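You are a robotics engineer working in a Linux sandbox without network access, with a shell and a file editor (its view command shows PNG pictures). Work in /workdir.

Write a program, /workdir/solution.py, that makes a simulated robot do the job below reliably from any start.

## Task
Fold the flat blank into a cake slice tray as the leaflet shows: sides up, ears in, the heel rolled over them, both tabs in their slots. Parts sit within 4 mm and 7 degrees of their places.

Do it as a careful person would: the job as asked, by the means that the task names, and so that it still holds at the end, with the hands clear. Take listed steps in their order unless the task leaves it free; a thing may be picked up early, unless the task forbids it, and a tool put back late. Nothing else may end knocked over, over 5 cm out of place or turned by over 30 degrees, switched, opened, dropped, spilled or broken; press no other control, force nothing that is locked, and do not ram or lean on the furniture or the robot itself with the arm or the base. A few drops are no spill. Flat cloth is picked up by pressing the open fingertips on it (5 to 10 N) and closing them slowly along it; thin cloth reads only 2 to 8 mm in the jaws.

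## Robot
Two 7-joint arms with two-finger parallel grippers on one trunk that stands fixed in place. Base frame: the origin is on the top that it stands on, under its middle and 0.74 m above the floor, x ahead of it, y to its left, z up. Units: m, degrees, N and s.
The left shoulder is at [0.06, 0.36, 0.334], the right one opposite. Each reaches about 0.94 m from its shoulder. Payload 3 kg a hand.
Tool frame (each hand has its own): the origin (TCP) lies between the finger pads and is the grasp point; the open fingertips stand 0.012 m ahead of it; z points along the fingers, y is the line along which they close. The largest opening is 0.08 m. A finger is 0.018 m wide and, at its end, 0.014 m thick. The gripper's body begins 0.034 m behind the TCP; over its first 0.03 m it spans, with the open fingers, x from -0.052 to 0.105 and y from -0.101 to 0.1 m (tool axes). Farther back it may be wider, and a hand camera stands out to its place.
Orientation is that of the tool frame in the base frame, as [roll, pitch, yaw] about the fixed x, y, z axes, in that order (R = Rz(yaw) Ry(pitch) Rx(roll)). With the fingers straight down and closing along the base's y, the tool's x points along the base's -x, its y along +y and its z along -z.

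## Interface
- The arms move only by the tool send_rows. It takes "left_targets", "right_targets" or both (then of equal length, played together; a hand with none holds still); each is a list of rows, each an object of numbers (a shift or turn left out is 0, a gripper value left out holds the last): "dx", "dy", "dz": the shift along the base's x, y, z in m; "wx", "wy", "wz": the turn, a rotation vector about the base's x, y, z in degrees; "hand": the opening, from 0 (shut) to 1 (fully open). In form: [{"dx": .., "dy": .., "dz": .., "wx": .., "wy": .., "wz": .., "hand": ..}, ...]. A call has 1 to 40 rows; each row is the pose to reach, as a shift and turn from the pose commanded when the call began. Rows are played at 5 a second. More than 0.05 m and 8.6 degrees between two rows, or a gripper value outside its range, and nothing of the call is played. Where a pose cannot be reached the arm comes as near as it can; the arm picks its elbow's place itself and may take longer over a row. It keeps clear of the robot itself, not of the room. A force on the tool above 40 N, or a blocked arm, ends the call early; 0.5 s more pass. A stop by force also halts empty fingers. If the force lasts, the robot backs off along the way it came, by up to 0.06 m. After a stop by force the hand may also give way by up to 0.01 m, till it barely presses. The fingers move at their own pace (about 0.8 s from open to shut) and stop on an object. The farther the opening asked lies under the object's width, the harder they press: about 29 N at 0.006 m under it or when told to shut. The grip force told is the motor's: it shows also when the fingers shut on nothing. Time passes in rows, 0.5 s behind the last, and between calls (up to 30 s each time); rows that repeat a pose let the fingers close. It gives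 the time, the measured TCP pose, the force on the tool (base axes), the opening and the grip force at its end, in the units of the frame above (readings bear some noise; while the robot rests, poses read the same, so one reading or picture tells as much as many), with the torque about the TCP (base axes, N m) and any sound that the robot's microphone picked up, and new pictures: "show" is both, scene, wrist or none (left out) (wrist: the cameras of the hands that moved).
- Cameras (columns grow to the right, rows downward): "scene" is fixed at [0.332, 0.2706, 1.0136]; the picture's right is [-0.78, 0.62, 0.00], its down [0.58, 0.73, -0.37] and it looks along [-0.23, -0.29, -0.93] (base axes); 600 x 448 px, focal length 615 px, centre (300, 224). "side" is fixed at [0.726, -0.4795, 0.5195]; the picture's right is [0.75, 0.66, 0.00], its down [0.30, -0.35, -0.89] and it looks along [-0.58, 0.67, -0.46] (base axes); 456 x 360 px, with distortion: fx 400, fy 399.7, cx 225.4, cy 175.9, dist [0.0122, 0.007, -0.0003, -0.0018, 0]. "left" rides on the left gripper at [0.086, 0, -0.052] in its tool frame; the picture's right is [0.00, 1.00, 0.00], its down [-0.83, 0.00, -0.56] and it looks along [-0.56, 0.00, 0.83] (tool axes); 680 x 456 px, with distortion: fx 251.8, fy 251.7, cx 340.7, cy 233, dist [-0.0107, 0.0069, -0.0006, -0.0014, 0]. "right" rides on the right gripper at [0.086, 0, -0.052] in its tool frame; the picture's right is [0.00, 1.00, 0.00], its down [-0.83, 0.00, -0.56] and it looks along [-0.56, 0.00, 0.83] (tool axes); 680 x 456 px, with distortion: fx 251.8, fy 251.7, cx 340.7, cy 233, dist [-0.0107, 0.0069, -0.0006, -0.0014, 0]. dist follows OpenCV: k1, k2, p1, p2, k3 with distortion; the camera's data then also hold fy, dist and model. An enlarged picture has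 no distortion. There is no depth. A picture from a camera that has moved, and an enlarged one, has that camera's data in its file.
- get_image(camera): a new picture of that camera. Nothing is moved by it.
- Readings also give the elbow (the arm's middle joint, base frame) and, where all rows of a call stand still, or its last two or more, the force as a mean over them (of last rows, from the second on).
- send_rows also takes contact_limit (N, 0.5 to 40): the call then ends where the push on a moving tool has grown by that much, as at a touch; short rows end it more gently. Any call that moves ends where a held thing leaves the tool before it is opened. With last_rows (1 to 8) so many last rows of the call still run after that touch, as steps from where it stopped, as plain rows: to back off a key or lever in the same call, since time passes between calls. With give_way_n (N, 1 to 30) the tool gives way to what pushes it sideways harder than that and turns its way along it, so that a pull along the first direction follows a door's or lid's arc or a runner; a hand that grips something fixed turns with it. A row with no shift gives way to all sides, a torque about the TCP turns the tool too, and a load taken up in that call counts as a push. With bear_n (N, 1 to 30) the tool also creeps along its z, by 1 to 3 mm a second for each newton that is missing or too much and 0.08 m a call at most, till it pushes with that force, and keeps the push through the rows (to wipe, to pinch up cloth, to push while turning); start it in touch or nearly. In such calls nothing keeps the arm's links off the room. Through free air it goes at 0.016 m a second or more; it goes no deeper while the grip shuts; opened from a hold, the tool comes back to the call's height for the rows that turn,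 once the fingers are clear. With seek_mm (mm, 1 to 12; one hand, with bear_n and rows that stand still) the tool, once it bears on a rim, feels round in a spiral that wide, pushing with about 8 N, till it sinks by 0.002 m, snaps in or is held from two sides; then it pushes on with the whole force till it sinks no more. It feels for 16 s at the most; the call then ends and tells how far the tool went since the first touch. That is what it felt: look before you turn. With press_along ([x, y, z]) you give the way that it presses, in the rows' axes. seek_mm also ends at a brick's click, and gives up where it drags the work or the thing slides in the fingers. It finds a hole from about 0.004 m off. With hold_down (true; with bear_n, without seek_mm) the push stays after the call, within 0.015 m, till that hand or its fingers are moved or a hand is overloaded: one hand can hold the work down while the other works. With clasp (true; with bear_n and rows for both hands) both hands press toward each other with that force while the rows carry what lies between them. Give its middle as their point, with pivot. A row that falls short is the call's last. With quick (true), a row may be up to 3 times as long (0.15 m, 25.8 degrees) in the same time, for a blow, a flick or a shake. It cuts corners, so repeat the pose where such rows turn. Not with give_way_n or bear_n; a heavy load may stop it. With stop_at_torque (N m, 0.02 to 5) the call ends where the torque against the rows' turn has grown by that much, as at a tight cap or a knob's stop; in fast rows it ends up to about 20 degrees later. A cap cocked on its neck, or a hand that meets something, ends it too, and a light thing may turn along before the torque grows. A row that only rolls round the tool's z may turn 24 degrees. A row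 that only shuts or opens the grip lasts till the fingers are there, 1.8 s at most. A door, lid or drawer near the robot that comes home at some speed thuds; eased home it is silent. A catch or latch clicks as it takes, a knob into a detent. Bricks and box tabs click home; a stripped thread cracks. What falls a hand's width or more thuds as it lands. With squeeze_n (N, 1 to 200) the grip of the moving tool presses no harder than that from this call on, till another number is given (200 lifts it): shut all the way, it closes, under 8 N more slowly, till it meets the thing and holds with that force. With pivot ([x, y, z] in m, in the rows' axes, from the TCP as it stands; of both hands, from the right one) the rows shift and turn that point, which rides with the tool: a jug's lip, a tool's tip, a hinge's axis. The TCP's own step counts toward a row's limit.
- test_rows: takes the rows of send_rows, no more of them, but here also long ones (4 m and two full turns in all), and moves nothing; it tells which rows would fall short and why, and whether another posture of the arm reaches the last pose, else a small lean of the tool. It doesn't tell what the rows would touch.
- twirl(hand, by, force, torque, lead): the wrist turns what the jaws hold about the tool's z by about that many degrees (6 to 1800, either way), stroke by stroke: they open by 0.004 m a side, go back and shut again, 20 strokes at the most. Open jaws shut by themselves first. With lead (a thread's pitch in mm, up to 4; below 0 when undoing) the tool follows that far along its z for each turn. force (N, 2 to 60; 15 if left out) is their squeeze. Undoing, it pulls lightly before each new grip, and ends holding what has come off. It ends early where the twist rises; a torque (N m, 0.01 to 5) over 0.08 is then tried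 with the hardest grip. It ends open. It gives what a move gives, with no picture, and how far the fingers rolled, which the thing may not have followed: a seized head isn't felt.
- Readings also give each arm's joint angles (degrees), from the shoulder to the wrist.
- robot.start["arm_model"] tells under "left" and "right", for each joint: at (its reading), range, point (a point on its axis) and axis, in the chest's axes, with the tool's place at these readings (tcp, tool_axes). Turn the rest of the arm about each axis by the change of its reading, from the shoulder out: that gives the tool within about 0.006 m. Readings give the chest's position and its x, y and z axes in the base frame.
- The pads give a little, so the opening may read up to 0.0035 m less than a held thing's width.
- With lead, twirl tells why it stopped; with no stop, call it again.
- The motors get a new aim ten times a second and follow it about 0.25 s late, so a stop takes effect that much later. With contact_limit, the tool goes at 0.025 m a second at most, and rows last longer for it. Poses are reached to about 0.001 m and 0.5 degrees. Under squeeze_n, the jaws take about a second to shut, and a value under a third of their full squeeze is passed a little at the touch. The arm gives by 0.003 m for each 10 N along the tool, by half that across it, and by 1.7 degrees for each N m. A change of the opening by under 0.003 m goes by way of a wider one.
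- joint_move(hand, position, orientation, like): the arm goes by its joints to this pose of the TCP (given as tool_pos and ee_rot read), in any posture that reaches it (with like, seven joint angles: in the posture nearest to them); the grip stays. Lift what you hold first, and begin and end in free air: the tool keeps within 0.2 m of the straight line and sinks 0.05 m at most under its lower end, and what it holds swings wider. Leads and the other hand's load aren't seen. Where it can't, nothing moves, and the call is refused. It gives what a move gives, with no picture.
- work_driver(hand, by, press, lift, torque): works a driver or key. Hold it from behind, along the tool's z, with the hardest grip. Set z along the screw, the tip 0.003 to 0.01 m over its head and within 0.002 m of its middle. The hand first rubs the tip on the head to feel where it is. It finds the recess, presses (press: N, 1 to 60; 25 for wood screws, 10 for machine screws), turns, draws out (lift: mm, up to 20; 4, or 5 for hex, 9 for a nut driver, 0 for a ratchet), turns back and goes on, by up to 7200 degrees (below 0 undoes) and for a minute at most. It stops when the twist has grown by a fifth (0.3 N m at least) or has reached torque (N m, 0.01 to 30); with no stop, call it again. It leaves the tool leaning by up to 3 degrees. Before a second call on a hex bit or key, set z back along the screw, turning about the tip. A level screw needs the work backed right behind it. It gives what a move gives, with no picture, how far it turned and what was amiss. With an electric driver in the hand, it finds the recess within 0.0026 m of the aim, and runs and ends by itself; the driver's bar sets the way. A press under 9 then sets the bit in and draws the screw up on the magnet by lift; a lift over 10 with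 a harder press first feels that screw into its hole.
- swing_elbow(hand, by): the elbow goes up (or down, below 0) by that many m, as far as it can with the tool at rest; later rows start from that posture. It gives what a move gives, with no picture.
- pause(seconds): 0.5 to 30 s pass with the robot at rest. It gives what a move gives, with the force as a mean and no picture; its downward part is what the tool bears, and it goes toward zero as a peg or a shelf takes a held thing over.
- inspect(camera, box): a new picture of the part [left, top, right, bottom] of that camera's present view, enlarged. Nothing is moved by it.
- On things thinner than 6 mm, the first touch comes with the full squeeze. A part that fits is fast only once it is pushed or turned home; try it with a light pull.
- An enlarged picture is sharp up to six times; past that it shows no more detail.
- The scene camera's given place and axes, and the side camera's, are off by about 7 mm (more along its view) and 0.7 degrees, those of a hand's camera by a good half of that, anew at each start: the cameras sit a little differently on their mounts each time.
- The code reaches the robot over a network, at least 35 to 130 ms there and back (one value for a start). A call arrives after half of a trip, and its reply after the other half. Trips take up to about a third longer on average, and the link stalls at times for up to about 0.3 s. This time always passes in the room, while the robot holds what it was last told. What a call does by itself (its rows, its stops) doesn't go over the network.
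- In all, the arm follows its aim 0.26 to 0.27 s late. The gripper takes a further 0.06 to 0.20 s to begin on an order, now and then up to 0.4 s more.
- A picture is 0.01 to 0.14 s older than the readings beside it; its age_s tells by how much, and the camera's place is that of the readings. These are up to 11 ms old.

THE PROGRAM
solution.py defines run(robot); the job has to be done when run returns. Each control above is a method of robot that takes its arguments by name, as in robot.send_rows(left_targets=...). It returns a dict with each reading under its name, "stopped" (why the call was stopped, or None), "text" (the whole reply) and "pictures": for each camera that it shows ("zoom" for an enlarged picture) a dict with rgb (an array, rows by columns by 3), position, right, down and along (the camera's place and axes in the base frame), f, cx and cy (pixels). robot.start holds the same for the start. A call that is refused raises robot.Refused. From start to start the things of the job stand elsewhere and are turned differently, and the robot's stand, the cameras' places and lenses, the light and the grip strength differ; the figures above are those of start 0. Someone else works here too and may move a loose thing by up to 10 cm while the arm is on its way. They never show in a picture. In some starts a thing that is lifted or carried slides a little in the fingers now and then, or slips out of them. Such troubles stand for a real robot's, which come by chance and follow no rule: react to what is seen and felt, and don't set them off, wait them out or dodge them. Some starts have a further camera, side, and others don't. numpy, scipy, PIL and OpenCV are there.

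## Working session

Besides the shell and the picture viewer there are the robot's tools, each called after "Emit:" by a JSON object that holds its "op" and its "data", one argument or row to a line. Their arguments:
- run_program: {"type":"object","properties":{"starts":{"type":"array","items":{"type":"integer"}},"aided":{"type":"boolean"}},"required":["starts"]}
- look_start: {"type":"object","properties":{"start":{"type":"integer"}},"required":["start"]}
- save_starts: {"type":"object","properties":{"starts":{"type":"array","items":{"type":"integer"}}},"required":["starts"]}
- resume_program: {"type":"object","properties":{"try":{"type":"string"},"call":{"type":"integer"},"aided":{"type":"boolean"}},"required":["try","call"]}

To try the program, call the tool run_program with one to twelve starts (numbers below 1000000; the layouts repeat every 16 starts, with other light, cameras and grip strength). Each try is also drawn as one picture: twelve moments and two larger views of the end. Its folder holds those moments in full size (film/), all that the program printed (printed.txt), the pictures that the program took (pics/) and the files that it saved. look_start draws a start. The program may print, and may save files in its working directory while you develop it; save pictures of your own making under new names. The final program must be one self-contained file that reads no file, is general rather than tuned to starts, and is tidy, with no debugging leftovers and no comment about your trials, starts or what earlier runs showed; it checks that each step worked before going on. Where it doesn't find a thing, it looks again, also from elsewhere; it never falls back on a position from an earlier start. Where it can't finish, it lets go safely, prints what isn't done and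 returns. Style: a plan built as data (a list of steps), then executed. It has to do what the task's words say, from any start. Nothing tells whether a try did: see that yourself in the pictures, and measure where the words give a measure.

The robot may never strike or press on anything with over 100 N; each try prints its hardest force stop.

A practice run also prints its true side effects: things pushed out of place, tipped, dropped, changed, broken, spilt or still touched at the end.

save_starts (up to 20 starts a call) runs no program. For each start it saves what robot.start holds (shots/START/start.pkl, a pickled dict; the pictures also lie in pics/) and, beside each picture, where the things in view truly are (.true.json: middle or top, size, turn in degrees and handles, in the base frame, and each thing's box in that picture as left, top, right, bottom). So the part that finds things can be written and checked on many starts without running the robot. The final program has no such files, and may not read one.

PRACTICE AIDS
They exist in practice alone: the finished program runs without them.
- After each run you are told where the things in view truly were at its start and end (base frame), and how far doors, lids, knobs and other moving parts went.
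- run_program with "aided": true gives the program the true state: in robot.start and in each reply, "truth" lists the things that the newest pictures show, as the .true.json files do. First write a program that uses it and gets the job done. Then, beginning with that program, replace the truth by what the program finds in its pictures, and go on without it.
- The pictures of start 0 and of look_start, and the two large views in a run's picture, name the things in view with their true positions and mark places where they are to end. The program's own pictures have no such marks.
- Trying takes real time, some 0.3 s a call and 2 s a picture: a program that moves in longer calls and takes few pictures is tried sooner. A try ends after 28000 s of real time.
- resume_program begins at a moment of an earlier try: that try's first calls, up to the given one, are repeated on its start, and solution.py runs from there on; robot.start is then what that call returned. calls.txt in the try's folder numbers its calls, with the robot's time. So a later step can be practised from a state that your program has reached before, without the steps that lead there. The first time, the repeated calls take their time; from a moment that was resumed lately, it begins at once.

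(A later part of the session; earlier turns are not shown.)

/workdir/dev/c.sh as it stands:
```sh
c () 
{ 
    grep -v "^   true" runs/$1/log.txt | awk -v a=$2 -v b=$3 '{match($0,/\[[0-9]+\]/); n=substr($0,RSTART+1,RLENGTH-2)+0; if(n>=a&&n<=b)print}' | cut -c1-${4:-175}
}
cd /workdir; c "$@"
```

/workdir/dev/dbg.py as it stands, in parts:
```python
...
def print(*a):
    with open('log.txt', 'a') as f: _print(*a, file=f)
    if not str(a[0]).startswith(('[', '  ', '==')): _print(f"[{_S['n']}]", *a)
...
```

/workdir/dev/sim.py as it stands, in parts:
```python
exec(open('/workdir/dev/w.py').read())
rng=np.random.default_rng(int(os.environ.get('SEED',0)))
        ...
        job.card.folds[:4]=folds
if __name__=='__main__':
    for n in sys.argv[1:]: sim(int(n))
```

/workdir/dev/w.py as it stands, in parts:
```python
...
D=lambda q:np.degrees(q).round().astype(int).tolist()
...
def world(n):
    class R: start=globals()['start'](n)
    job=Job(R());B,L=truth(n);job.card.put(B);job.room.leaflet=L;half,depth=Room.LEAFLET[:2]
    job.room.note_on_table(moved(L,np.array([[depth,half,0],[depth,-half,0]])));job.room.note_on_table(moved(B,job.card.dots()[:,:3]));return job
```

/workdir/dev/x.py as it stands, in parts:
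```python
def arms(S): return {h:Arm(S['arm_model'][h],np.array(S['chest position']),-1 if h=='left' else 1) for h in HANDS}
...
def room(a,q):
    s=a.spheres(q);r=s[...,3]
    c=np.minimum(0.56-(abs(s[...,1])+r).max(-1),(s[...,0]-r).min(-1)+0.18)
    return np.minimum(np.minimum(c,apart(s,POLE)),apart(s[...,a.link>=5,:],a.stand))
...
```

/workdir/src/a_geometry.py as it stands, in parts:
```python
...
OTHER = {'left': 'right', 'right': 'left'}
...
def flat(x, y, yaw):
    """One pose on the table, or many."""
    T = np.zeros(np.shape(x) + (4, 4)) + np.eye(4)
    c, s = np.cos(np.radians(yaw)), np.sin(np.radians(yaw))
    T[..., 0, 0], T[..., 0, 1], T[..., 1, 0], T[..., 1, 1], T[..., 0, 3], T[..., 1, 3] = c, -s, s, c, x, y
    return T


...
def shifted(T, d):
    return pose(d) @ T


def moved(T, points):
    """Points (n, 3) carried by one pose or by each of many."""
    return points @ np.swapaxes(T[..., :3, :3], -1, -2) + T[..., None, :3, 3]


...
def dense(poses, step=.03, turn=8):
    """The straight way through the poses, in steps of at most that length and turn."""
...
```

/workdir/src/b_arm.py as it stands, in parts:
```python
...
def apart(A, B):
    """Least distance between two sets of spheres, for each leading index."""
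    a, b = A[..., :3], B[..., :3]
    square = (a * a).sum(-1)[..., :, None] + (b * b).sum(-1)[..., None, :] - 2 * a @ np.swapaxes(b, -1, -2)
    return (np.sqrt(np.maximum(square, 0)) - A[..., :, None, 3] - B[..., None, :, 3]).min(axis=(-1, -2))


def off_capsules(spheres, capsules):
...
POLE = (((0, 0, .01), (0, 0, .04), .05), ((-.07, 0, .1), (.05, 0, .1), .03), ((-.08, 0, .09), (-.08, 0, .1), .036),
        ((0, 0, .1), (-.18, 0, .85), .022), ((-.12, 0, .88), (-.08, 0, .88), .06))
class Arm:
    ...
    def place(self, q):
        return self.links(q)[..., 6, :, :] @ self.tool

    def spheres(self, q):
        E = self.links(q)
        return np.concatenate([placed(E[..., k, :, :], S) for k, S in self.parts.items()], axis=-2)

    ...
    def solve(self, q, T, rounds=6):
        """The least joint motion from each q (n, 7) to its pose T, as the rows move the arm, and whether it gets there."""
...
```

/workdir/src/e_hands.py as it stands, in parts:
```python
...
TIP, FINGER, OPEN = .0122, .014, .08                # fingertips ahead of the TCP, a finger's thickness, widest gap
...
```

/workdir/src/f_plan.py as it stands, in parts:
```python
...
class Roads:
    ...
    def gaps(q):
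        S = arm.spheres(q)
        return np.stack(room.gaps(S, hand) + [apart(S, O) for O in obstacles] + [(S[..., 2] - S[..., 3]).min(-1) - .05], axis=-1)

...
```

Emit:
{"op": "run_program", "data": {
  "starts": [2,3,7,8],
  "aided": true
}}

```text
start 2: the program ran to its end; ended at 155 s after 59 calls; force stops 0; side effects: none; picture: runs/066_start2/film.png
truly, at the start (base frame, m): cake slice blank middle [0.086, -0.157, 0.001], turned -87.0 degrees; leaflet middle [0.376, -0.102, 0.133], turned -85.0 degrees
truly, at the end (base frame, m): cake slice blank middle [0.115, -0.128, 0.001], turned -74.0 degrees; cake slice blank wall top middle [-0.029, -0.17, 0.001], turned to 0.0 degrees (shut 90.0, open 0.0); cake slice blank heel wall middle [0.002, -0.161, 0.001], turned to 0.0 degrees (shut 90.0, open 0.0); cake slice blank inner wall middle [-0.058, -0.178, 0.001], turned to -0.0 degrees (shut 90.0, open 0.0); cake slice blank left ear middle [-0.005, -0.068, 0.001], turned to 0.1 degrees (shut 107.0, open 0.0); cake slice blank right ear middle [0.046, -0.242, 0.001], turned to 0.1 degrees (shut 107.0, open 0.0); cake slice blank left side middle [0.108, -0.07, 0.001], turned to 0.0 degrees (shut 90.0, open 0.0); cake slice blank right side middle [0.141, -0.18, 0.001], turned to 0.0 degrees (shut 90.0, open 0.0); leaflet middle [0.376, -0.102, 0.133], turned -85.0 degrees; letter k block middle [-0.03, -0.58, 0.012], turned -82.0 degrees; letter y block middle [0.05, -0.59, 0.012], turned 93.0 degrees
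truly, parts that move: cake slice blank right side turns from 90 (shut) to 0 (open) degrees: -0 at the start, -0 to -0 on the way, 0 at the end; cake slice blank left side turns from 90 (shut) to 0 (open) degrees: -0 at the start, -0 to -0 on the way, 0 at the end; cake slice blank heel wall turns from 90 (shut) to 0 (open) degrees: -0 at the start, -0 to 0.1 on the way, 0 at the end; cake slice blank right ear turns from 107 (shut) to 0 (open) degrees: -0 at the start, -0 to 0.1 on the way, 0.1 at the end; cake slice blank left ear turns from 107 (shut) to 0 (open) degrees: -0 at the start, -0 to 0.1 on the way, 0.1 at the end; cake slice blank wall top turns from 90 (shut) to 0 (open) degrees: -0 at the start, -0 to -0 on the way, 0 at the end; cake slice blank inner wall turns from 90 (shut) to 0 (open) degrees: -0 at the start, -0 to -0 on the way, -0 at the end
[32] fold the left side up: the right hand falls short of its way
[46] REFUSED joint_move was refused: it found no way there; nothing moved {'left': [29, 49, 77, 121, -41, 89, 27], 'right': [0, -40, 0, 135, 0, 85, 0]} left [32.0, 69.0, 79.0, 117.0, -62.0, 87.0, 45.0] [-0.037 -0.131  0.11 ]
[57] fold the left side up: the left hand falls short of its way
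[58] letting go: the left hand falls short of its way
[58] not done: fold the left side up; fold the right side up; turn the left ear in; turn the right ear in; raise the heel wall; roll the heel over the ears; press the tabs into their slots; let go and see that the tray holds

start 3: the program ran to its end; ended at 546 s after 261 calls; force stops 0; side effects: none; picture: runs/066_start3/film.png
truly, at the start (base frame, m): cake slice blank middle [0.17, -0.032, 0.001], turned 68.0 degrees; leaflet middle [0.504, 0.01, 0.133], turned -89.0 degrees; cake slice blank inner wall middle [0.338, -0.098, 0.001], turned to -0.0 degrees (shut 90.0, open 0.0); cake slice blank left ear middle [0.228, -0.152, 0.001], turned to -0.0 degrees (shut 107.0, open 0.0); cake slice blank wall top middle [0.31, -0.087, 0.001], turned to -0.0 degrees (shut 90.0, open 0.0); cake slice blank right ear middle [0.295, 0.016, 0.001], turned to -0.0 degrees (shut 107.0, open 0.0); cake slice blank heel wall middle [0.28, -0.075, 0.001], turned to -0.0 degrees (shut 90.0, open 0.0); letter y block middle [0.15, -0.49, 0.012], turned 93.0 degrees
truly, at the end (base frame, m): cake slice blank middle [0.242, -0.222, 0.001], turned -120.0 degrees; cake slice blank right side middle [0.225, -0.263, 0.027], turned to 59.1 degrees (shut 90.0, open 0.0); cake slice blank left side middle [0.269, -0.188, 0.027], turned to 58.9 degrees (shut 90.0, open 0.0); cake slice blank inner wall middle [0.086, -0.131, 0.001], turned to 0.3 degrees (shut 90.0, open 0.0); cake slice blank wall top middle [0.112, -0.146, 0.001], turned to 0.0 degrees (shut 90.0, open 0.0); cake slice blank left ear middle [0.193, -0.133, 0.038], turned to 87.0 degrees (shut 107.0, open 0.0); cake slice blank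 heel wall middle [0.14, -0.163, 0.001], turned to 0.2 degrees (shut 90.0, open 0.0); cake slice blank right ear middle [0.14, -0.223, 0.038], turned to 87.7 degrees (shut 107.0, open 0.0); letter y block middle [0.15, -0.49, 0.012], turned 93.0 degrees; leaflet middle [0.504, 0.01, 0.133], turned -89.0 degrees; letter e block middle [0.16, -0.56, 0.012], turned -80.0 degrees; letter k block middle [0.07, -0.48, 0.012], turned -82.0 degrees; letter b block middle [0.08, -0.55, 0.012], turned -96.0 degrees
truly, parts that move: cake slice blank inner wall turns from 90 (shut) to 0 (open) degrees: -0 at the start, -0 to 0.4 on the way, 0.3 at the end; cake slice blank left ear turns from 107 (shut) to 0 (open) degrees: -0 at the start, -0 to 87.3 on the way, 87 at the end; cake slice blank wall top turns from 90 (shut) to 0 (open) degrees: -0 at the start, -0.4 to 0.1 on the way, 0 at the end; cake slice blank right ear turns from 107 (shut) to 0 (open) degrees: -0 at the start, -0 to 127.1 on the way, 87.7 at the end; cake slice blank heel wall turns from 90 (shut) to 0 (open) degrees: -0 at the start, -0 to 0.4 on the way, 0.2 at the end; cake slice blank left side turns from 90 (shut) to 0 (open) degrees: -0 at the start, -0 to 118.8 on the way, 58.9 at the end; cake slice blank right side turns from 90 (shut) to 0 (open) degrees: -0 at the start, -0 to 119 on the way, 59.1 at the end
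[193] raise the heel wall: the left hand does not meet the edge of the card
[255] raise the heel wall: the left hand does not meet the edge of the card
[261] not done: raise the heel wall; roll the heel over the ears; press the tabs into their slots; let go and see that the tray holds

start 7: the program ran to its end; ended at 536 s after 251 calls; force stops 0; side effects: none; picture: runs/066_start7/film.png
truly, at the start (base frame, m): cake slice blank middle [0.293, -0.001, 0.001], turned -148.0 degrees; leaflet middle [0.514, -0.135, 0.133], turned -88.0 degrees; cake slice blank left side middle [0.347, 0.021, 0.001], turned to -0.0 degrees (shut 90.0, open 0.0); cake slice blank right side middle [0.249, -0.041, 0.001], turned to -0.0 degrees (shut 90.0, open 0.0)
truly, at the end (base frame, m): cake slice blank middle [0.339, 0.134, 0.001], turned -53.0 degrees; cake slice blank wall top middle [0.271, 0.083, 0.061], turned to 87.6 degrees (shut 90.0, open 0.0); cake slice blank heel wall middle [0.269, 0.081, 0.031], turned to 90.2 degrees (shut 90.0, open 0.0); cake slice blank inner wall middle [0.273, 0.084, 0.033], turned to 91.7 degrees (shut 90.0, open 0.0); cake slice blank right ear middle [0.292, 0.055, 0.031], turned to 106.9 degrees (shut 107.0, open 0.0); cake slice blank left ear middle [0.25, 0.11, 0.031], turned to 106.9 degrees (shut 107.0, open 0.0); cake slice blank left side middle [0.322, 0.159, 0.031], turned to 88.0 degrees (shut 90.0, open 0.0); cake slice blank right side middle [0.358, 0.111, 0.031], turned to 87.4 degrees (shut 90.0, open 0.0); leaflet middle [0.514, -0.135, 0.133], turned -88.0 degrees
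truly, parts that move: cake slice blank left side turns from 90 (shut) to 0 (open) degrees: -0 at the start, -0 to 119.8 on the way, 88 at the end; cake slice blank right side turns from 90 (shut) to 0 (open) degrees: -0 at the start, -0 to 119.9 on the way, 87.4 at the end; cake slice blank heel wall turns from 90 (shut) to 0 (open) degrees: -0 at the start, -0.1 to 91.1 on the way, 90.2 at the end; cake slice blank right ear turns from 107 (shut) to 0 (open) degrees: -0 at the start, -0 to 107.3 on the way, 106.9 at the end; cake slice blank wall top turns from 90 (shut) to 0 (open) degrees: -0 at the start, -0.6 to 104.8 on the way, 87.6 at the end; cake slice blank inner wall turns from 90 (shut) to 0 (open) degrees: -0 at the start, -0 to 99.3 on the way, 91.7 at the end; cake slice blank left ear turns from 107 (shut) to 0 (open) degrees: -0 at the start, -0 to 107.6 on the way, 106.9 at the end
[251] the tray is folded

start 8: the program ran to its end; ended at 501 s after 238 calls; force stops 0; side effects: none; picture: runs/066_start8/film.png
truly, at the start (base frame, m): cake slice blank middle [0.183, 0.033, 0.001], turned 24.0 degrees; cake slice blank right ear middle [0.306, -0.019, 0.001], turned to -0.0 degrees (shut 107.0, open 0.0); cake slice blank inner wall middle [0.257, -0.131, 0.001], turned to -0.0 degrees (shut 90.0, open 0.0); cake slice blank wall top middle [0.245, -0.103, 0.001], turned to -0.0 degrees (shut 90.0, open 0.0)
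truly, at the end (base frame, m): cake slice blank middle [0.242, -0.225, 0.001], turned -117.0 degrees; cake slice blank wall top middle [0.167, -0.186, 0.061], turned to 87.3 degrees (shut 90.0, open 0.0); cake slice blank heel wall middle [0.164, -0.185, 0.031], turned to 90.3 degrees (shut 90.0, open 0.0); cake slice blank inner wall middle [0.169, -0.187, 0.033], turned to 92.0 degrees (shut 90.0, open 0.0); cake slice blank left ear middle [0.182, -0.156, 0.031], turned to 106.9 degrees (shut 107.0, open 0.0); cake slice blank right ear middle [0.151, -0.216, 0.031], turned to 107.0 degrees (shut 107.0, open 0.0); cake slice blank left side middle [0.257, -0.199, 0.031], turned to 87.2 degrees (shut 90.0, open 0.0); cake slice blank right side middle [0.23, -0.252, 0.031], turned to 88.3 degrees (shut 90.0, open 0.0); leaflet middle [-0.164, 0.002, 0.133], turned 91.0 degrees
truly, parts that move: cake slice blank right ear turns from 107 (shut) to 0 (open) degrees: -0 at the start, -0 to 107.7 on the way, 107 at the end; cake slice blank inner wall turns from 90 (shut) to 0 (open) degrees: -0 at the start, -0 to 106.5 on the way, 92 at the end; cake slice blank wall top turns from 90 (shut) to 0 (open) degrees: -0 at the start, -0.5 to 104.4 on the way, 87.3 at the end; cake slice blank right side turns from 90 (shut) to 0 (open) degrees: -0 at the start, -0 to 119.4 on the way, 88.3 at the end; cake slice blank heel wall turns from 90 (shut) to 0 (open) degrees: -0 at the start, -0.1 to 91 on the way, 90.3 at the end; cake slice blank left side turns from 90 (shut) to 0 (open) degrees: -0 at the start, -0 to 119.5 on the way, 87.2 at the end; cake slice blank left ear turns from 107 (shut) to 0 (open) degrees: -0 at the start, -0 to 107.2 on the way, 106.9 at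 the end
[238] the tray is folded
```

```bash
cd /workdir; dev/c.sh 066_start3 176 200 260 | awk '!/ fit /||!s[$1]++'; dev/c.sh 066_start3 240 256 260 | awk '!/ fit /||!s[$1]++'
```

```text
  [176] send r n1 p 165.4 0.4 9.8 F -0.5 0.2 0.6 g 44.0/1
  [177] send r n1 p 165.4 0.5 9.2 F -1.0 0.4 10.0 g 44.0/1
  [178] send r n1 p 165.5 0.1 9.2 F -0.6 2.9 15.0 g 44.0/1
[180] fit 0.1666 -0.1783 -29.5 moved [-4.61 1.028] -0.3 folds [66 64 89 92 0 0 0] agree 0.84 102 stray 0.00 doubt 0.3 0.2 0.1 | err 0.0 -0.4 -0.5 true [66 65 87 88 0 0 0]
  [181] send l n4 p -143.7 11.2 77.0 F 0.5 -0.2 0.3 g 0.0/17
  [182] send l n3 p -143.3 12.4 4.7 F 0.8 -0.0 0.1 g 0.0/16
  [183] send l n2 p -143.6 12.0 3.9 F 0.6 -0.6 -0.1 g 0.0/17
  [184] send l n1 p -143.6 12.1 3.8 F -0.2 0.9 0.8 g 0.0/16 TEXT ["left hand out of reach, approached as far as the arm can: row 1 (row 1: the arm would meet the robot's body; short by 0.003 m and 0.0 degrees)"]
  [185] send l n1 p -143.6 12.1 3.8 F -0.1 0.0 0.0 g 0.0/18
  [186] send l n1 p -143.6 12.1 3.8 F -0.1 -0.4 0.9 g 0.0/18
  [187] send l n1 p -143.6 12.1 3.8 F 0.9 0.0 -0.1 g 0.0/17 TEXT ["left hand out of reach, approached as far as the arm can: row 1 (row 1: the arm would meet the robot's body; short by 0.003 m and 0.0 degrees)"]
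  [188] send l n1 p -143.6 12.1 3.9 F -0.9 0.3 -0.1 g 0.0/17
  [189] send l n1 p -143.6 12.1 3.8 F -0.1 -0.9 -0.4 g 0.0/17
  [190] send l n1 p -143.6 12.1 3.9 F -0.4 0.1 0.1 g 0.0/17
  [191] send l n1 p -143.6 12.1 3.8 F 0.2 -0.5 0.3 g 0.0/17
  [192] send l n6 bear p -133.2 11.6 3.9 F -0.5 0.3 0.1 g 0.0/17
  [193] send l n6 bear p -122.8 12.2 4.2 F 0.4 0.1 -1.0 g 0.0/18
  [194] send l n6 p -123.5 12.1 140.9 F -0.5 0.2 -0.3 g 0.0/17
  [195] send r n1 p 170.4 0.3 10.3 F -0.4 0.1 0.7 g 43.7/0
  [196] send r n5 p 170.3 0.2 10.2 F 0.0 0.8 0.0 g 79.8/0
  [197] send r n1 p 170.4 -0.2 20.2 F 0.1 0.0 -1.1 g 79.8/0
  [198] send r n2 p 206.0 -0.1 19.7 F 0.1 0.0 0.7 g 79.8/0
  [199] send r n3 p 205.0 0.6 89.7 F 0.9 0.0 -0.6 g 79.8/0
  [240] send r n1 p 164.8 1.1 10.3 F -1.5 -0.6 18.3 g 44.4/0
[242] fit 0.1671 -0.1787 -30.5 moved [-5.38 0.781] 0.1 folds [69 68 88 91 0 -3 4] agree 0.82 98 stray 0.00 doubt 0.3 0.2 0.1 | err 0.5 0.1 0.5 true [69 68 87 88 0 0 0]
  [243] send l n4 p -143.3 10.6 74.5 F 0.5 -0.4 0.2 g 0.0/19
  [244] send l n3 p -143.3 12.6 6.2 F -0.6 0.1 -1.0 g 0.0/19
  [245] send l n2 p -142.6 12.2 4.5 F -1.0 0.6 -0.7 g 0.0/19
  [246] send l n1 p -142.7 12.3 4.4 F 0.5 -0.5 0.4 g 0.0/19 TEXT ["left hand out of reach, approached as far as the arm can: row 1 (row 1: the arm would meet the robot's body; short by 0.003 m and 0.0 degrees)"]
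  [247] send l n1 p -142.6 12.3 4.4 F -1.2 -0.3 0.3 g 0.0/19 TEXT ["left hand out of reach, approached as far as the arm can: row 1 (row 1: the arm would meet the robot's body; short by 0.003 m and 0.0 degrees)"]
  [248] send l n1 p -142.6 12.3 4.4 F 0.7 -0.3 -0.5 g 0.0/19
  [249] send l n1 p -142.7 12.3 4.4 F 0.1 -0.8 -0.9 g 0.0/19 TEXT ["left hand out of reach, approached as far as the arm can: row 1 (row 1: the arm would meet the robot's body; short by 0.003 m and 0.0 degrees)"]
  [250] send l n1 p -142.8 12.3 4.4 F -0.1 -0.8 -0.3 g 0.0/19 TEXT ["left hand out of reach, approached as far as the arm can: row 1 (row 1: the arm would meet the robot's body; short by 0.003 m and 0.0 degrees)"]
  [251] send l n1 p -142.7 12.3 4.4 F 0.4 0.7 -0.7 g 0.0/19 TEXT ["left hand out of reach, approached as far as the arm can: row 1 (row 1: the arm would meet the robot's body; short by 0.004 m and 0.0 degrees)"]
  [252] send l n1 p -142.7 12.3 4.4 F -0.1 0.0 0.2 g 0.0/19
  [253] send l n1 p -142.7 12.3 4.4 F 0.2 0.7 -0.1 g 0.0/19 TEXT ["left hand out of reach, approached as far as the arm can: row 1 (row 1: the arm would meet the robot's body; short by 0.004 m and 0.0 degrees)"]
  [254] send l n6 bear p -132.4 12.2 4.0 F 0.6 0.4 0.7 g 0.0/19
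  [255] send l n6 bear p -122.9 12.3 4.0 F -0.1 0.1 -0.8 g 0.0/19
  [256] send l n6 p -122.8 12.8 140.6 F 0.4 0.0 0.0 g 0.0/19
```

```bash
cd /workdir; dev/c.sh 066_start2 20 60 260 | awk '!/ fit /||!s[$1]++'; tail -32 runs/066_start2/calls.txt | cut -c1-200
```

```text
  [20] join r n0 p 217.6 151.6 119.6 F 0.1 -0.1 -0.2 g 79.9/0 q [16, -4, 53, 158, 8, 25, -119] dq 1
  [22] join r n0 p 182.5 153.1 150.4 F 1.1 0.0 0.2 g 79.9/0 q [26, -15, 51, 159, 21, 32, -123] dq 1
[25] fit -0.0019 -0.1615 3.0 moved [-2.741 -0.811] 0.3 folds [0 0 0 0 0 0 0] agree 6.59 389 stray 0.00 doubt 0.2 0.3 0.1 | err -0.5 0.1 -0.0 true [0 0 0 0 0 0 0]
[25] leaflet [ 0.28 -0.11] 5 score 0.94
== [25] fold the left side up t 76
[25] setup L of 1: ease 1 merit -26 [-0.002 -0.162] 3 tip left 90 way 1 [[46, 11, 28, 148, -13, 23, -110], [104, 12, 20, 163, 147, -7, 64]] t 76
[25] setup L of 30133: ease 11 merit -5 [ 0.054 -0.155] 30 tip left 90 way 1 [[-20, 27, 82, 157, -57, 32, -55], [85, 11, 20, 164, 147, -6, 17]] t 106
[25] leg right way 2/12 steps 4/4 to [-0.008 -0.15 ] 20 q [79, 10, 19, 161, -141, -11, -124]
  [26] join r n0 p 231.6 171.9 157.0 F -0.0 -0.4 -0.7 g 79.9/0 q [36, -10, 32, 161, -31, 16, -127] dq 1
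  [27] join r n0 p 184.0 157.7 132.2 F 1.8 -0.2 1.2 g 79.9/0 q [41, -5, 19, 162, -81, -1, -133] dq 3
  [28] join r n0 p 112.4 36.3 99.0 F 0.3 -0.4 1.0 g 79.9/0 q [35, 0, 16, 164, -132, -17, -138] dq 18
  [29] join r n0 p 21.8 33.8 78.8 F -0.2 1.0 0.6 g 79.9/0 q [50, 6, 26, 162, -139, -14, -128] dq 8
  [30] join r n0 p -60.1 -0.0 60.0 F 0.8 0.2 0.2 g 79.9/0 q [76, 10, 24, 160, -148, -11, -115] dq 8
[31] fit -0.0016 -0.1647 2.8 moved [ 0.163 -3.232] -0.2 folds [0 0 0 0 0 0 0] agree 0.62 79 stray 0.00 doubt 0.2 0.1 0.1 | err -0.3 -3.4 -0.2 true [0 0 0 0 0 0 0]
  [32] send r n4 p -59.7 2.3 56.8 F -0.1 0.0 -0.5 g 79.9/0 TEXT ["right hand out of reach, approached as far as the arm can: row 1 (row 1: the arm would meet the robot's body; short by 0.008 m and 0.0 degrees)"]
  [33] send r n2 p -61.2 3.1 88.6 F 0.0 0.2 -1.0 g 79.9/0
[35] leaflet [ 0.28 -0.11] 4 score 0.91
[37] fit -0.0013 -0.1644 2.8 moved [0.291 0.362] -0.0 folds [0 0 0 0 0 0 0] agree 0.83 79 stray 0.00 doubt 1.1 1.2 0.2 | err -0.1 -3.1 -0.2 true [0 0 0 0 0 0 0]
== [37] fold the left side up t 206
[37] setup L of 1: None t 206
[37] setup L of 30133: ease 11 merit -5 [ 0.054 -0.155] 30 tip left 90 way 1 [[-20, 27, 82, 157, -57, 32, -55], [85, 11, 20, 164, 147, -6, 17]] t 231
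[37] leg left way 4/12 steps 4/6 to [ 0.032 -0.15 ] 20 q [32, 82, 80, 117, -78, 82, 58]
  [38] join r n0 p 66.0 75.1 115.2 F 0.1 -1.1 0.0 g 79.9/0 q [63, -4, 8, 161, -141, -15, -107] dq 1
  [39] join r n0 p 357.3 181.3 269.4 F 0.2 -0.1 0.7 g 79.9/0 q [48, -15, 7, 151, -77, 22, -71] dq 1
  [40] join r n0 p 427.4 16.1 361.9 F 0.9 -0.4 0.2 g 79.9/0 q [31, -26, 7, 141, -15, 58, -32] dq 0
  [41] join r n0 p 390.9 -214.9 458.1 F 0.0 0.0 0.6 g 79.9/0 q [0, -40, 0, 135, 0, 85, 0] dq 0
  [42] join l n0 p 447.1 339.3 375.9 F 0.6 -0.7 0.0 g 80.1/0 q [4, -20, 37, 134, -34, 84, 11] dq 1
  [43] join l n0 p 311.2 84.0 319.2 F -0.5 0.1 0.4 g 80.1/0 q [8, 0, 75, 133, -69, 83, 20] dq 2
  [44] join l n0 p 192.1 67.7 203.2 F 0.2 0.6 0.7 g 80.1/0 q [15, 24, 78, 130, -58, 82, 18] dq 2
  [45] join l n0 p 37.5 88.0 143.6 F 0.2 0.9 0.3 g 80.1/0 q [21, 51, 81, 127, -50, 84, 16] dq 3
  [46] join l n0 p 3.9 95.8 154.4 F 0.2 0.3 -0.6 g 80.1/0 q [29, 49, 77, 121, -41, 89, 27] dq 4
  [47] join l n0 p -3.2 74.9 130.6 F 0.2 0.4 0.3 g 80.1/0 q [31, 54, 76, 120, -48, 86, 33] dq 3
  [48] join l n0 p -26.6 39.9 93.5 F -0.5 -0.3 0.8 g 80.1/0 q [32, 66, 77, 118, -61, 83, 45] dq 4
  [49] join l n0 p -59.4 9.2 60.4 F -0.5 -0.2 0.0 g 80.1/0 q [33, 77, 78, 116, -75, 79, 58] dq 4
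[50] fit -0.0009 -0.1614 2.9 moved [0.527 2.966] 0.1 folds [0 0 0 0 0 0 0] agree 0.50 69 stray 0.00 doubt 0.2 0.2 0.1 | err 0.5 -0.0 -0.1 true [0 0 0 0 0 0 0]
  [51] send l n4 p -58.8 8.6 6.6 F 0.8 -0.0 0.1 g 80.1/0
  [52] send l n1 p -58.9 7.7 4.1 F 0.4 0.3 0.2 g 80.1/0
  [53] send l n1 p -58.9 8.0 3.7 F 1.2 0.9 4.3 g 80.1/0
  [54] send l n1 p -58.9 7.9 3.6 F 1.5 3.4 7.6 g 80.1/0
  [55] send l n11 p -26.0 -0.8 3.2 F -2.7 -0.2 7.5 g 79.5/0
  [56] send l n1 p -58.3 8.4 3.5 F -0.2 -1.0 3.8 g 80.1/0
  [57] send l n4 p -58.2 9.0 21.3 F 0.0 0.0 -0.3 g 80.2/0 TEXT ['left hand out of reach, approached as far as the arm can: row 2 (row 2: the arm would meet the other arm; short by 0.026 m and 0.0 degrees)']
  [58] send l n3 p -58.3 9.0 21.3 F -0.4 0.7 0.2 g 80.2/0 TEXT ['left hand out of reach, approached as far as the arm can: row 1 (row 1: the arm would meet the other arm; short by 0.023 m and 0.0 degrees)']
27 77.1 s joint_move
28 79.1 s joint_move
29 85.1 s joint_move
30 86.5 s joint_move
31 86.6 s get_image
32 87.5 s send_rows
33 88.5 s send_rows
34 88.5 s get_image
35 88.6 s get_image
36 89.3 s get_image
37 89.4 s get_image
38 120.7 s joint_move
39 122.9 s joint_move
40 125.2 s joint_move
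41 127.0 s joint_move
42 135.0 s joint_move
43 136.8 s joint_move
44 138.3 s joint_move
45 139.8 s joint_move
46 141.0 s joint_move
47 143.8 s joint_move
48 144.9 s joint_move
49 146.0 s joint_move
50 146.0 s get_image
51 147.5 s send_rows
52 148.3 s send_rows
53 149.1 s send_rows
54 149.9 s send_rows
55 152.8 s send_rows
56 153.5 s send_rows
57 154.5 s send_rows
58 155.3 s send_rows
```

```bash
cd /workdir; grep -n "setup\|leg " runs/066_start3/log.txt | cut -c1-200 | tail -8; dev/c.sh 066_start3 165 172 200 | grep join; grep -h "out of reach" runs/0[4-6]*/log.txt | grep -o "row [0-9]*: [a-z][^;]*" | sed 's/row [0-9]*: //' | sort | uniq -c; cat > /tmp/b.py <<'EOF'
exec(open('/workdir/dev/w.py').read())
def report(job,h,q,other=None):
    arm=job.rig.arms[h];S=arm.spheres(q);print(h,D(q),'tcp',arm.place(q)[:3,3],'gaps',np.array(job.room.gaps(S,h))*1000)
    names=sum([[f'{k}.{i}' for i in range(len(P))] for k,P in arm.parts.items()],[])
    obs={f'pole{i}':[c] for i,c in enumerate(POLE)}
    for n,a in job.rig.arms.items():
        obs.update({f'{n[0]}stand{i}':[c] for i,c in enumerate(a.stand)});obs[n[0]+'foot']=a.foot
        if n!=h: obs[n[0]+'sh']=a.shoulder
    out=[]
    for k,c in obs.items():
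        d=off_capsules(S[:,None],c)
        if k[0]==h[0]: d[:arm.upper]=1
        i=d.argmin();out.append((d[i],k,names[i],S[i]))
    for o in sorted(out,key=lambda o:o[0])[:4]: print(f'   {o[0]*1000:.1f}',*o[1:])
    print('   self',apart(S[:arm.upper],S[arm.wrist:])*1000)
    if other is not None: print('   other',apart(S,job.rig.arms[OTHER[h]].spheres(other))*1000)
def at(job,h,q,B,p,R=None):
    arm=job.rig.arms[h];q=np.radians(q);T=arm.place(q);goal=T.copy();goal[:3,3]=moved(B,np.array([p])/1000)[0]-TIP*T[:3,2]
    q=q[None]
    for G in dense([T,goal],.01): q=arm.solve(q,G)[0]
    return q[0]
if __name__=='__main__':
    job=world(2)
    report(job,'right',at(job,'right',[76,10,24,160,-148,-11,-115],flat(-.0016,-.1647,2.8),[-59.7,2.3,56.8]))
    report(job,'left',at(job,'left',[33,77,78,116,-75,79,58],flat(-.0009,-.1614,2.9),[-58.2,9,21.3]),np.radians([0,-40,0,135,0,85,0]))
    report(job,'left',at(job,'left',[33,77,78,116,-75,79,58],flat(-.0009,-.1614,2.9),[-59.4,9.2,60.4]),np.radians([0,-40,0,135,0,85,0]))
EOF
python3 /tmp/b.py
```

```text
169:[144] setup heel of 1: None t 728
170:[144] setup heel of 30133: ease 4 merit -2 [ 0.174 -0.185] -30 tip right 90 way 0 [[53, 16, -45, 145, -153, -26, 14], [17, 26, 66, 134, -37, 41, -9]] t 797
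178:[151] setup heel of 1: ease 3 merit -8 [ 0.171 -0.183] -15 tip right 90 way 0 [[-5, 19, 34, 138, 158, -28, 61], [11, 48, 77, 128, -60, 57, 20]] t 886
181:[153] setup heel of 1: ease 4 merit -5 [ 0.172 -0.186] -30 tip right 90 way 0 [[53, 16, -45, 145, -153, -26, 14], [18, 26, 66, 134, -37, 41, -9]] t 891
238:[203] setup heel of 1: None t 985
239:[203] setup heel of 30133: ease 4 merit -1 [ 0.174 -0.185] -30 tip right 90 way 0 [[53, 16, -45, 145, -153, -26, 14], [17, 26, 66, 134, -37, 41, -9]] t 1040
240:[203] leg left way 0/9 steps 2/2 to [ 0.174 -0.185] -30 q [28, 56, 49, 88, -48, 58, -118]
254:[216] setup heel of 1: ease 4 merit -5 [ 0.173 -0.184] -30 tip right 90 way 0 [[53, 16, -45, 145, -153, -26, 14], [17, 26, 66, 134, -37, 41, -9]] t 1093
  [165] join r n0 p 200.3 -0.4 89.6 F 0.3 0.6 0.5 g 79.9/0 q [53, 16, -46, 145, -153, -26, 14] dq 1
  [166] join l n0 p 80.3 378.3 258.8 F -0.7 -1.0 0.0 g 80.6/0 q [11, -7, 31, 134, -19, 63, -4] dq 2
  [167] join l n0 p -80.3 0.4 139.8 F -0.8 -0.2 0.2 g 80.6/0 q [18, 25, 65, 134, -36, 41, -10] dq 1
      4 the arm would meet the other arm
      9 the arm would meet the robot's body
right [74, 11, 25, 161, -148, -10, -116] tcp [-0.059 -0.165  0.069] gaps [248.259  45.097  15.236]
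   15.2 rfoot 6.9 [-0.045 -0.247  0.124  0.023]
   25.0 pole3 5.1 [ 0.01  -0.084  0.267  0.05 ]
   31.6 pole2 6.17 [-0.054 -0.083  0.125  0.023]
   33.8 pole1 6.17 [-0.054 -0.083  0.125  0.023]
   self 76.07710453451138
left [34, 79, 74, 116, -79, 76, 59] tcp [-0.059 -0.157  0.033] gaps [68.745 35.779 -0.159]
   -0.2 pole3 4.6 [-0.001 -0.056  0.27   0.046]
   28.2 pole2 6.31 [-0.064 -0.081  0.116  0.02 ]
   32.8 pole1 6.31 [-0.064 -0.081  0.116  0.02 ]
   52.7 rsh 5.3 [-0.059 -0.196  0.262  0.046]
   self 277.1381785974335
   other 64.61414591091592
left [32, 77, 78, 118, -76, 78, 59] tcp [-0.061 -0.157  0.073] gaps [75.452 34.556  4.021]
   4.0 pole3 4.6 [-0.002 -0.055  0.308  0.046]
   41.2 rsh 5.3 [-0.06  -0.196  0.301  0.046]
   43.2 pole2 6.31 [-0.066 -0.081  0.155  0.02 ]
   48.1 pole1 6.31 [-0.066 -0.081  0.155  0.02 ]
   self 277.0783150282796
   other 53.1663042808551
```

```bash
cd /workdir; cat > /tmp/b2.py <<'EOF'
exec(open('/tmp/b.py').read().split("if __name__")[0])
job=world(2)
arm=job.rig.arms['left'];q=np.radians([[33,77,78,116,-75,79,58]]);T=arm.place(q[0]);B0=flat(-.0009,-.1614,2.9);G=np.linalg.inv(B0)@T
for P in dense([T,B0@shifted(G,-.057*Z),flat(.032,-.15,20)@shifted(G,-.057*Z),flat(.032,-.15,20)@shifted(G,-.039*Z)],.01,3): q=arm.solve(q,P)[0]
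report(job,'left',q[0],np.radians([0,-40,0,135,0,85,0]))
q=arm.solve(q,shifted(P,.025*Z))[0]
report(job,'left',q[0],np.radians([0,-40,0,135,0,85,0]))
job=world(3)
B=flat(.1666,-.1783,-29.5)
report(job,'left',at(job,'left',[18,25,65,134,-36,41,-10],B,[-143.6,12,3.8]))
EOF
python3 /tmp/b2.py; grep -h -B3 "meet the other arm" runs/06[0-5]*/log.txt | cut -c1-260;  grep -l "robot's body" runs/*/log.txt runs/*/printed.txt
```

```text
left [29, 79, 74, 116, -77, 74, 70] tcp [-0.023 -0.171  0.038] gaps [59.231 79.769 12.735]
   12.7 rsh 5.3 [-0.011 -0.208  0.267  0.046]
   21.0 rfoot 6.27 [-0.007 -0.216  0.103  0.02 ]
   28.0 pole3 4.6 [ 0.032 -0.063  0.274  0.046]
   50.6 pole2 6.31 [-0.05  -0.1    0.121  0.02 ]
   self 277.1001587667765
   other 24.682874384752402
left [28, 77, 76, 117, -75, 76, 70] tcp [-0.023 -0.172  0.063] gaps [63.423 79.797  1.799]
   1.8 rsh 5.3 [-0.011 -0.208  0.292  0.046]
   23.3 rfoot 6.27 [-0.007 -0.216  0.128  0.02 ]
   31.7 pole3 4.7 [ 0.004 -0.088  0.285  0.046]
   53.7 rstand2 5.3 [-0.011 -0.208  0.292  0.046]
   self 277.06769580520904
   other 13.763775870098401
left [42, 37, 41, 137, -61, 27, 15] tcp [ 0.047 -0.097  0.016] gaps [262.255 103.791  -3.601]
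   -3.6 pole0 6.9 [-0.024 -0.057  0.072  0.023]
   -1.8 pole1 6.31 [ 0.091 -0.02   0.085  0.02 ]
   14.3 pole3 4.7 [0.052 0.021 0.224 0.046]
   21.0 pole2 6.18 [-0.022 -0.058  0.106  0.025]
   self 233.42496527342982
  [202] send l n1 p 164.4 -1.3 14.4 F 2.1 0.7 16.4 g 16.8/10
  [203] send l n1 p 164.2 -1.4 14.3 F 1.0 3.3 18.9 g 16.8/9
[205] fit 0.2786 0.0799 47.8 moved [-0.045 1.159] -0.4 folds [92 90 0 0 0 0 0] agree 0.52 [ 0 108 32 84 64 76 8 148] stray 0.00 doubt 0.3 0.2 0.1 | err 0.2 1.0 -0.2 true [92 90 0 0 0 1 0]
  [206] send r n6 p -63.1 52.3 84.4 F 0.5 0.0 0.6 g 79.9/0 TEXT ['right hand out of reach, approached as far as the arm can: row 3 (row 3: the arm would meet the other arm; short by 0.009 m and 0.0 degrees)']
turn the left ear in: the right hand falls short of its way
  [207] send r n1 p -63.0 52.2 85.7 F -0.4 -0.1 -0.1 g 79.9/0 TEXT ['right hand out of reach, approached as far as the arm can: row 1 (row 1: the arm would meet the other arm; short by 0.004 m and 0.0 degrees)']
runs/066_start2/log.txt
runs/066_start3/log.txt
runs/006_start10/printed.txt
runs/045_start7/printed.txt
runs/046_start7/printed.txt
runs/047_start7/printed.txt
```

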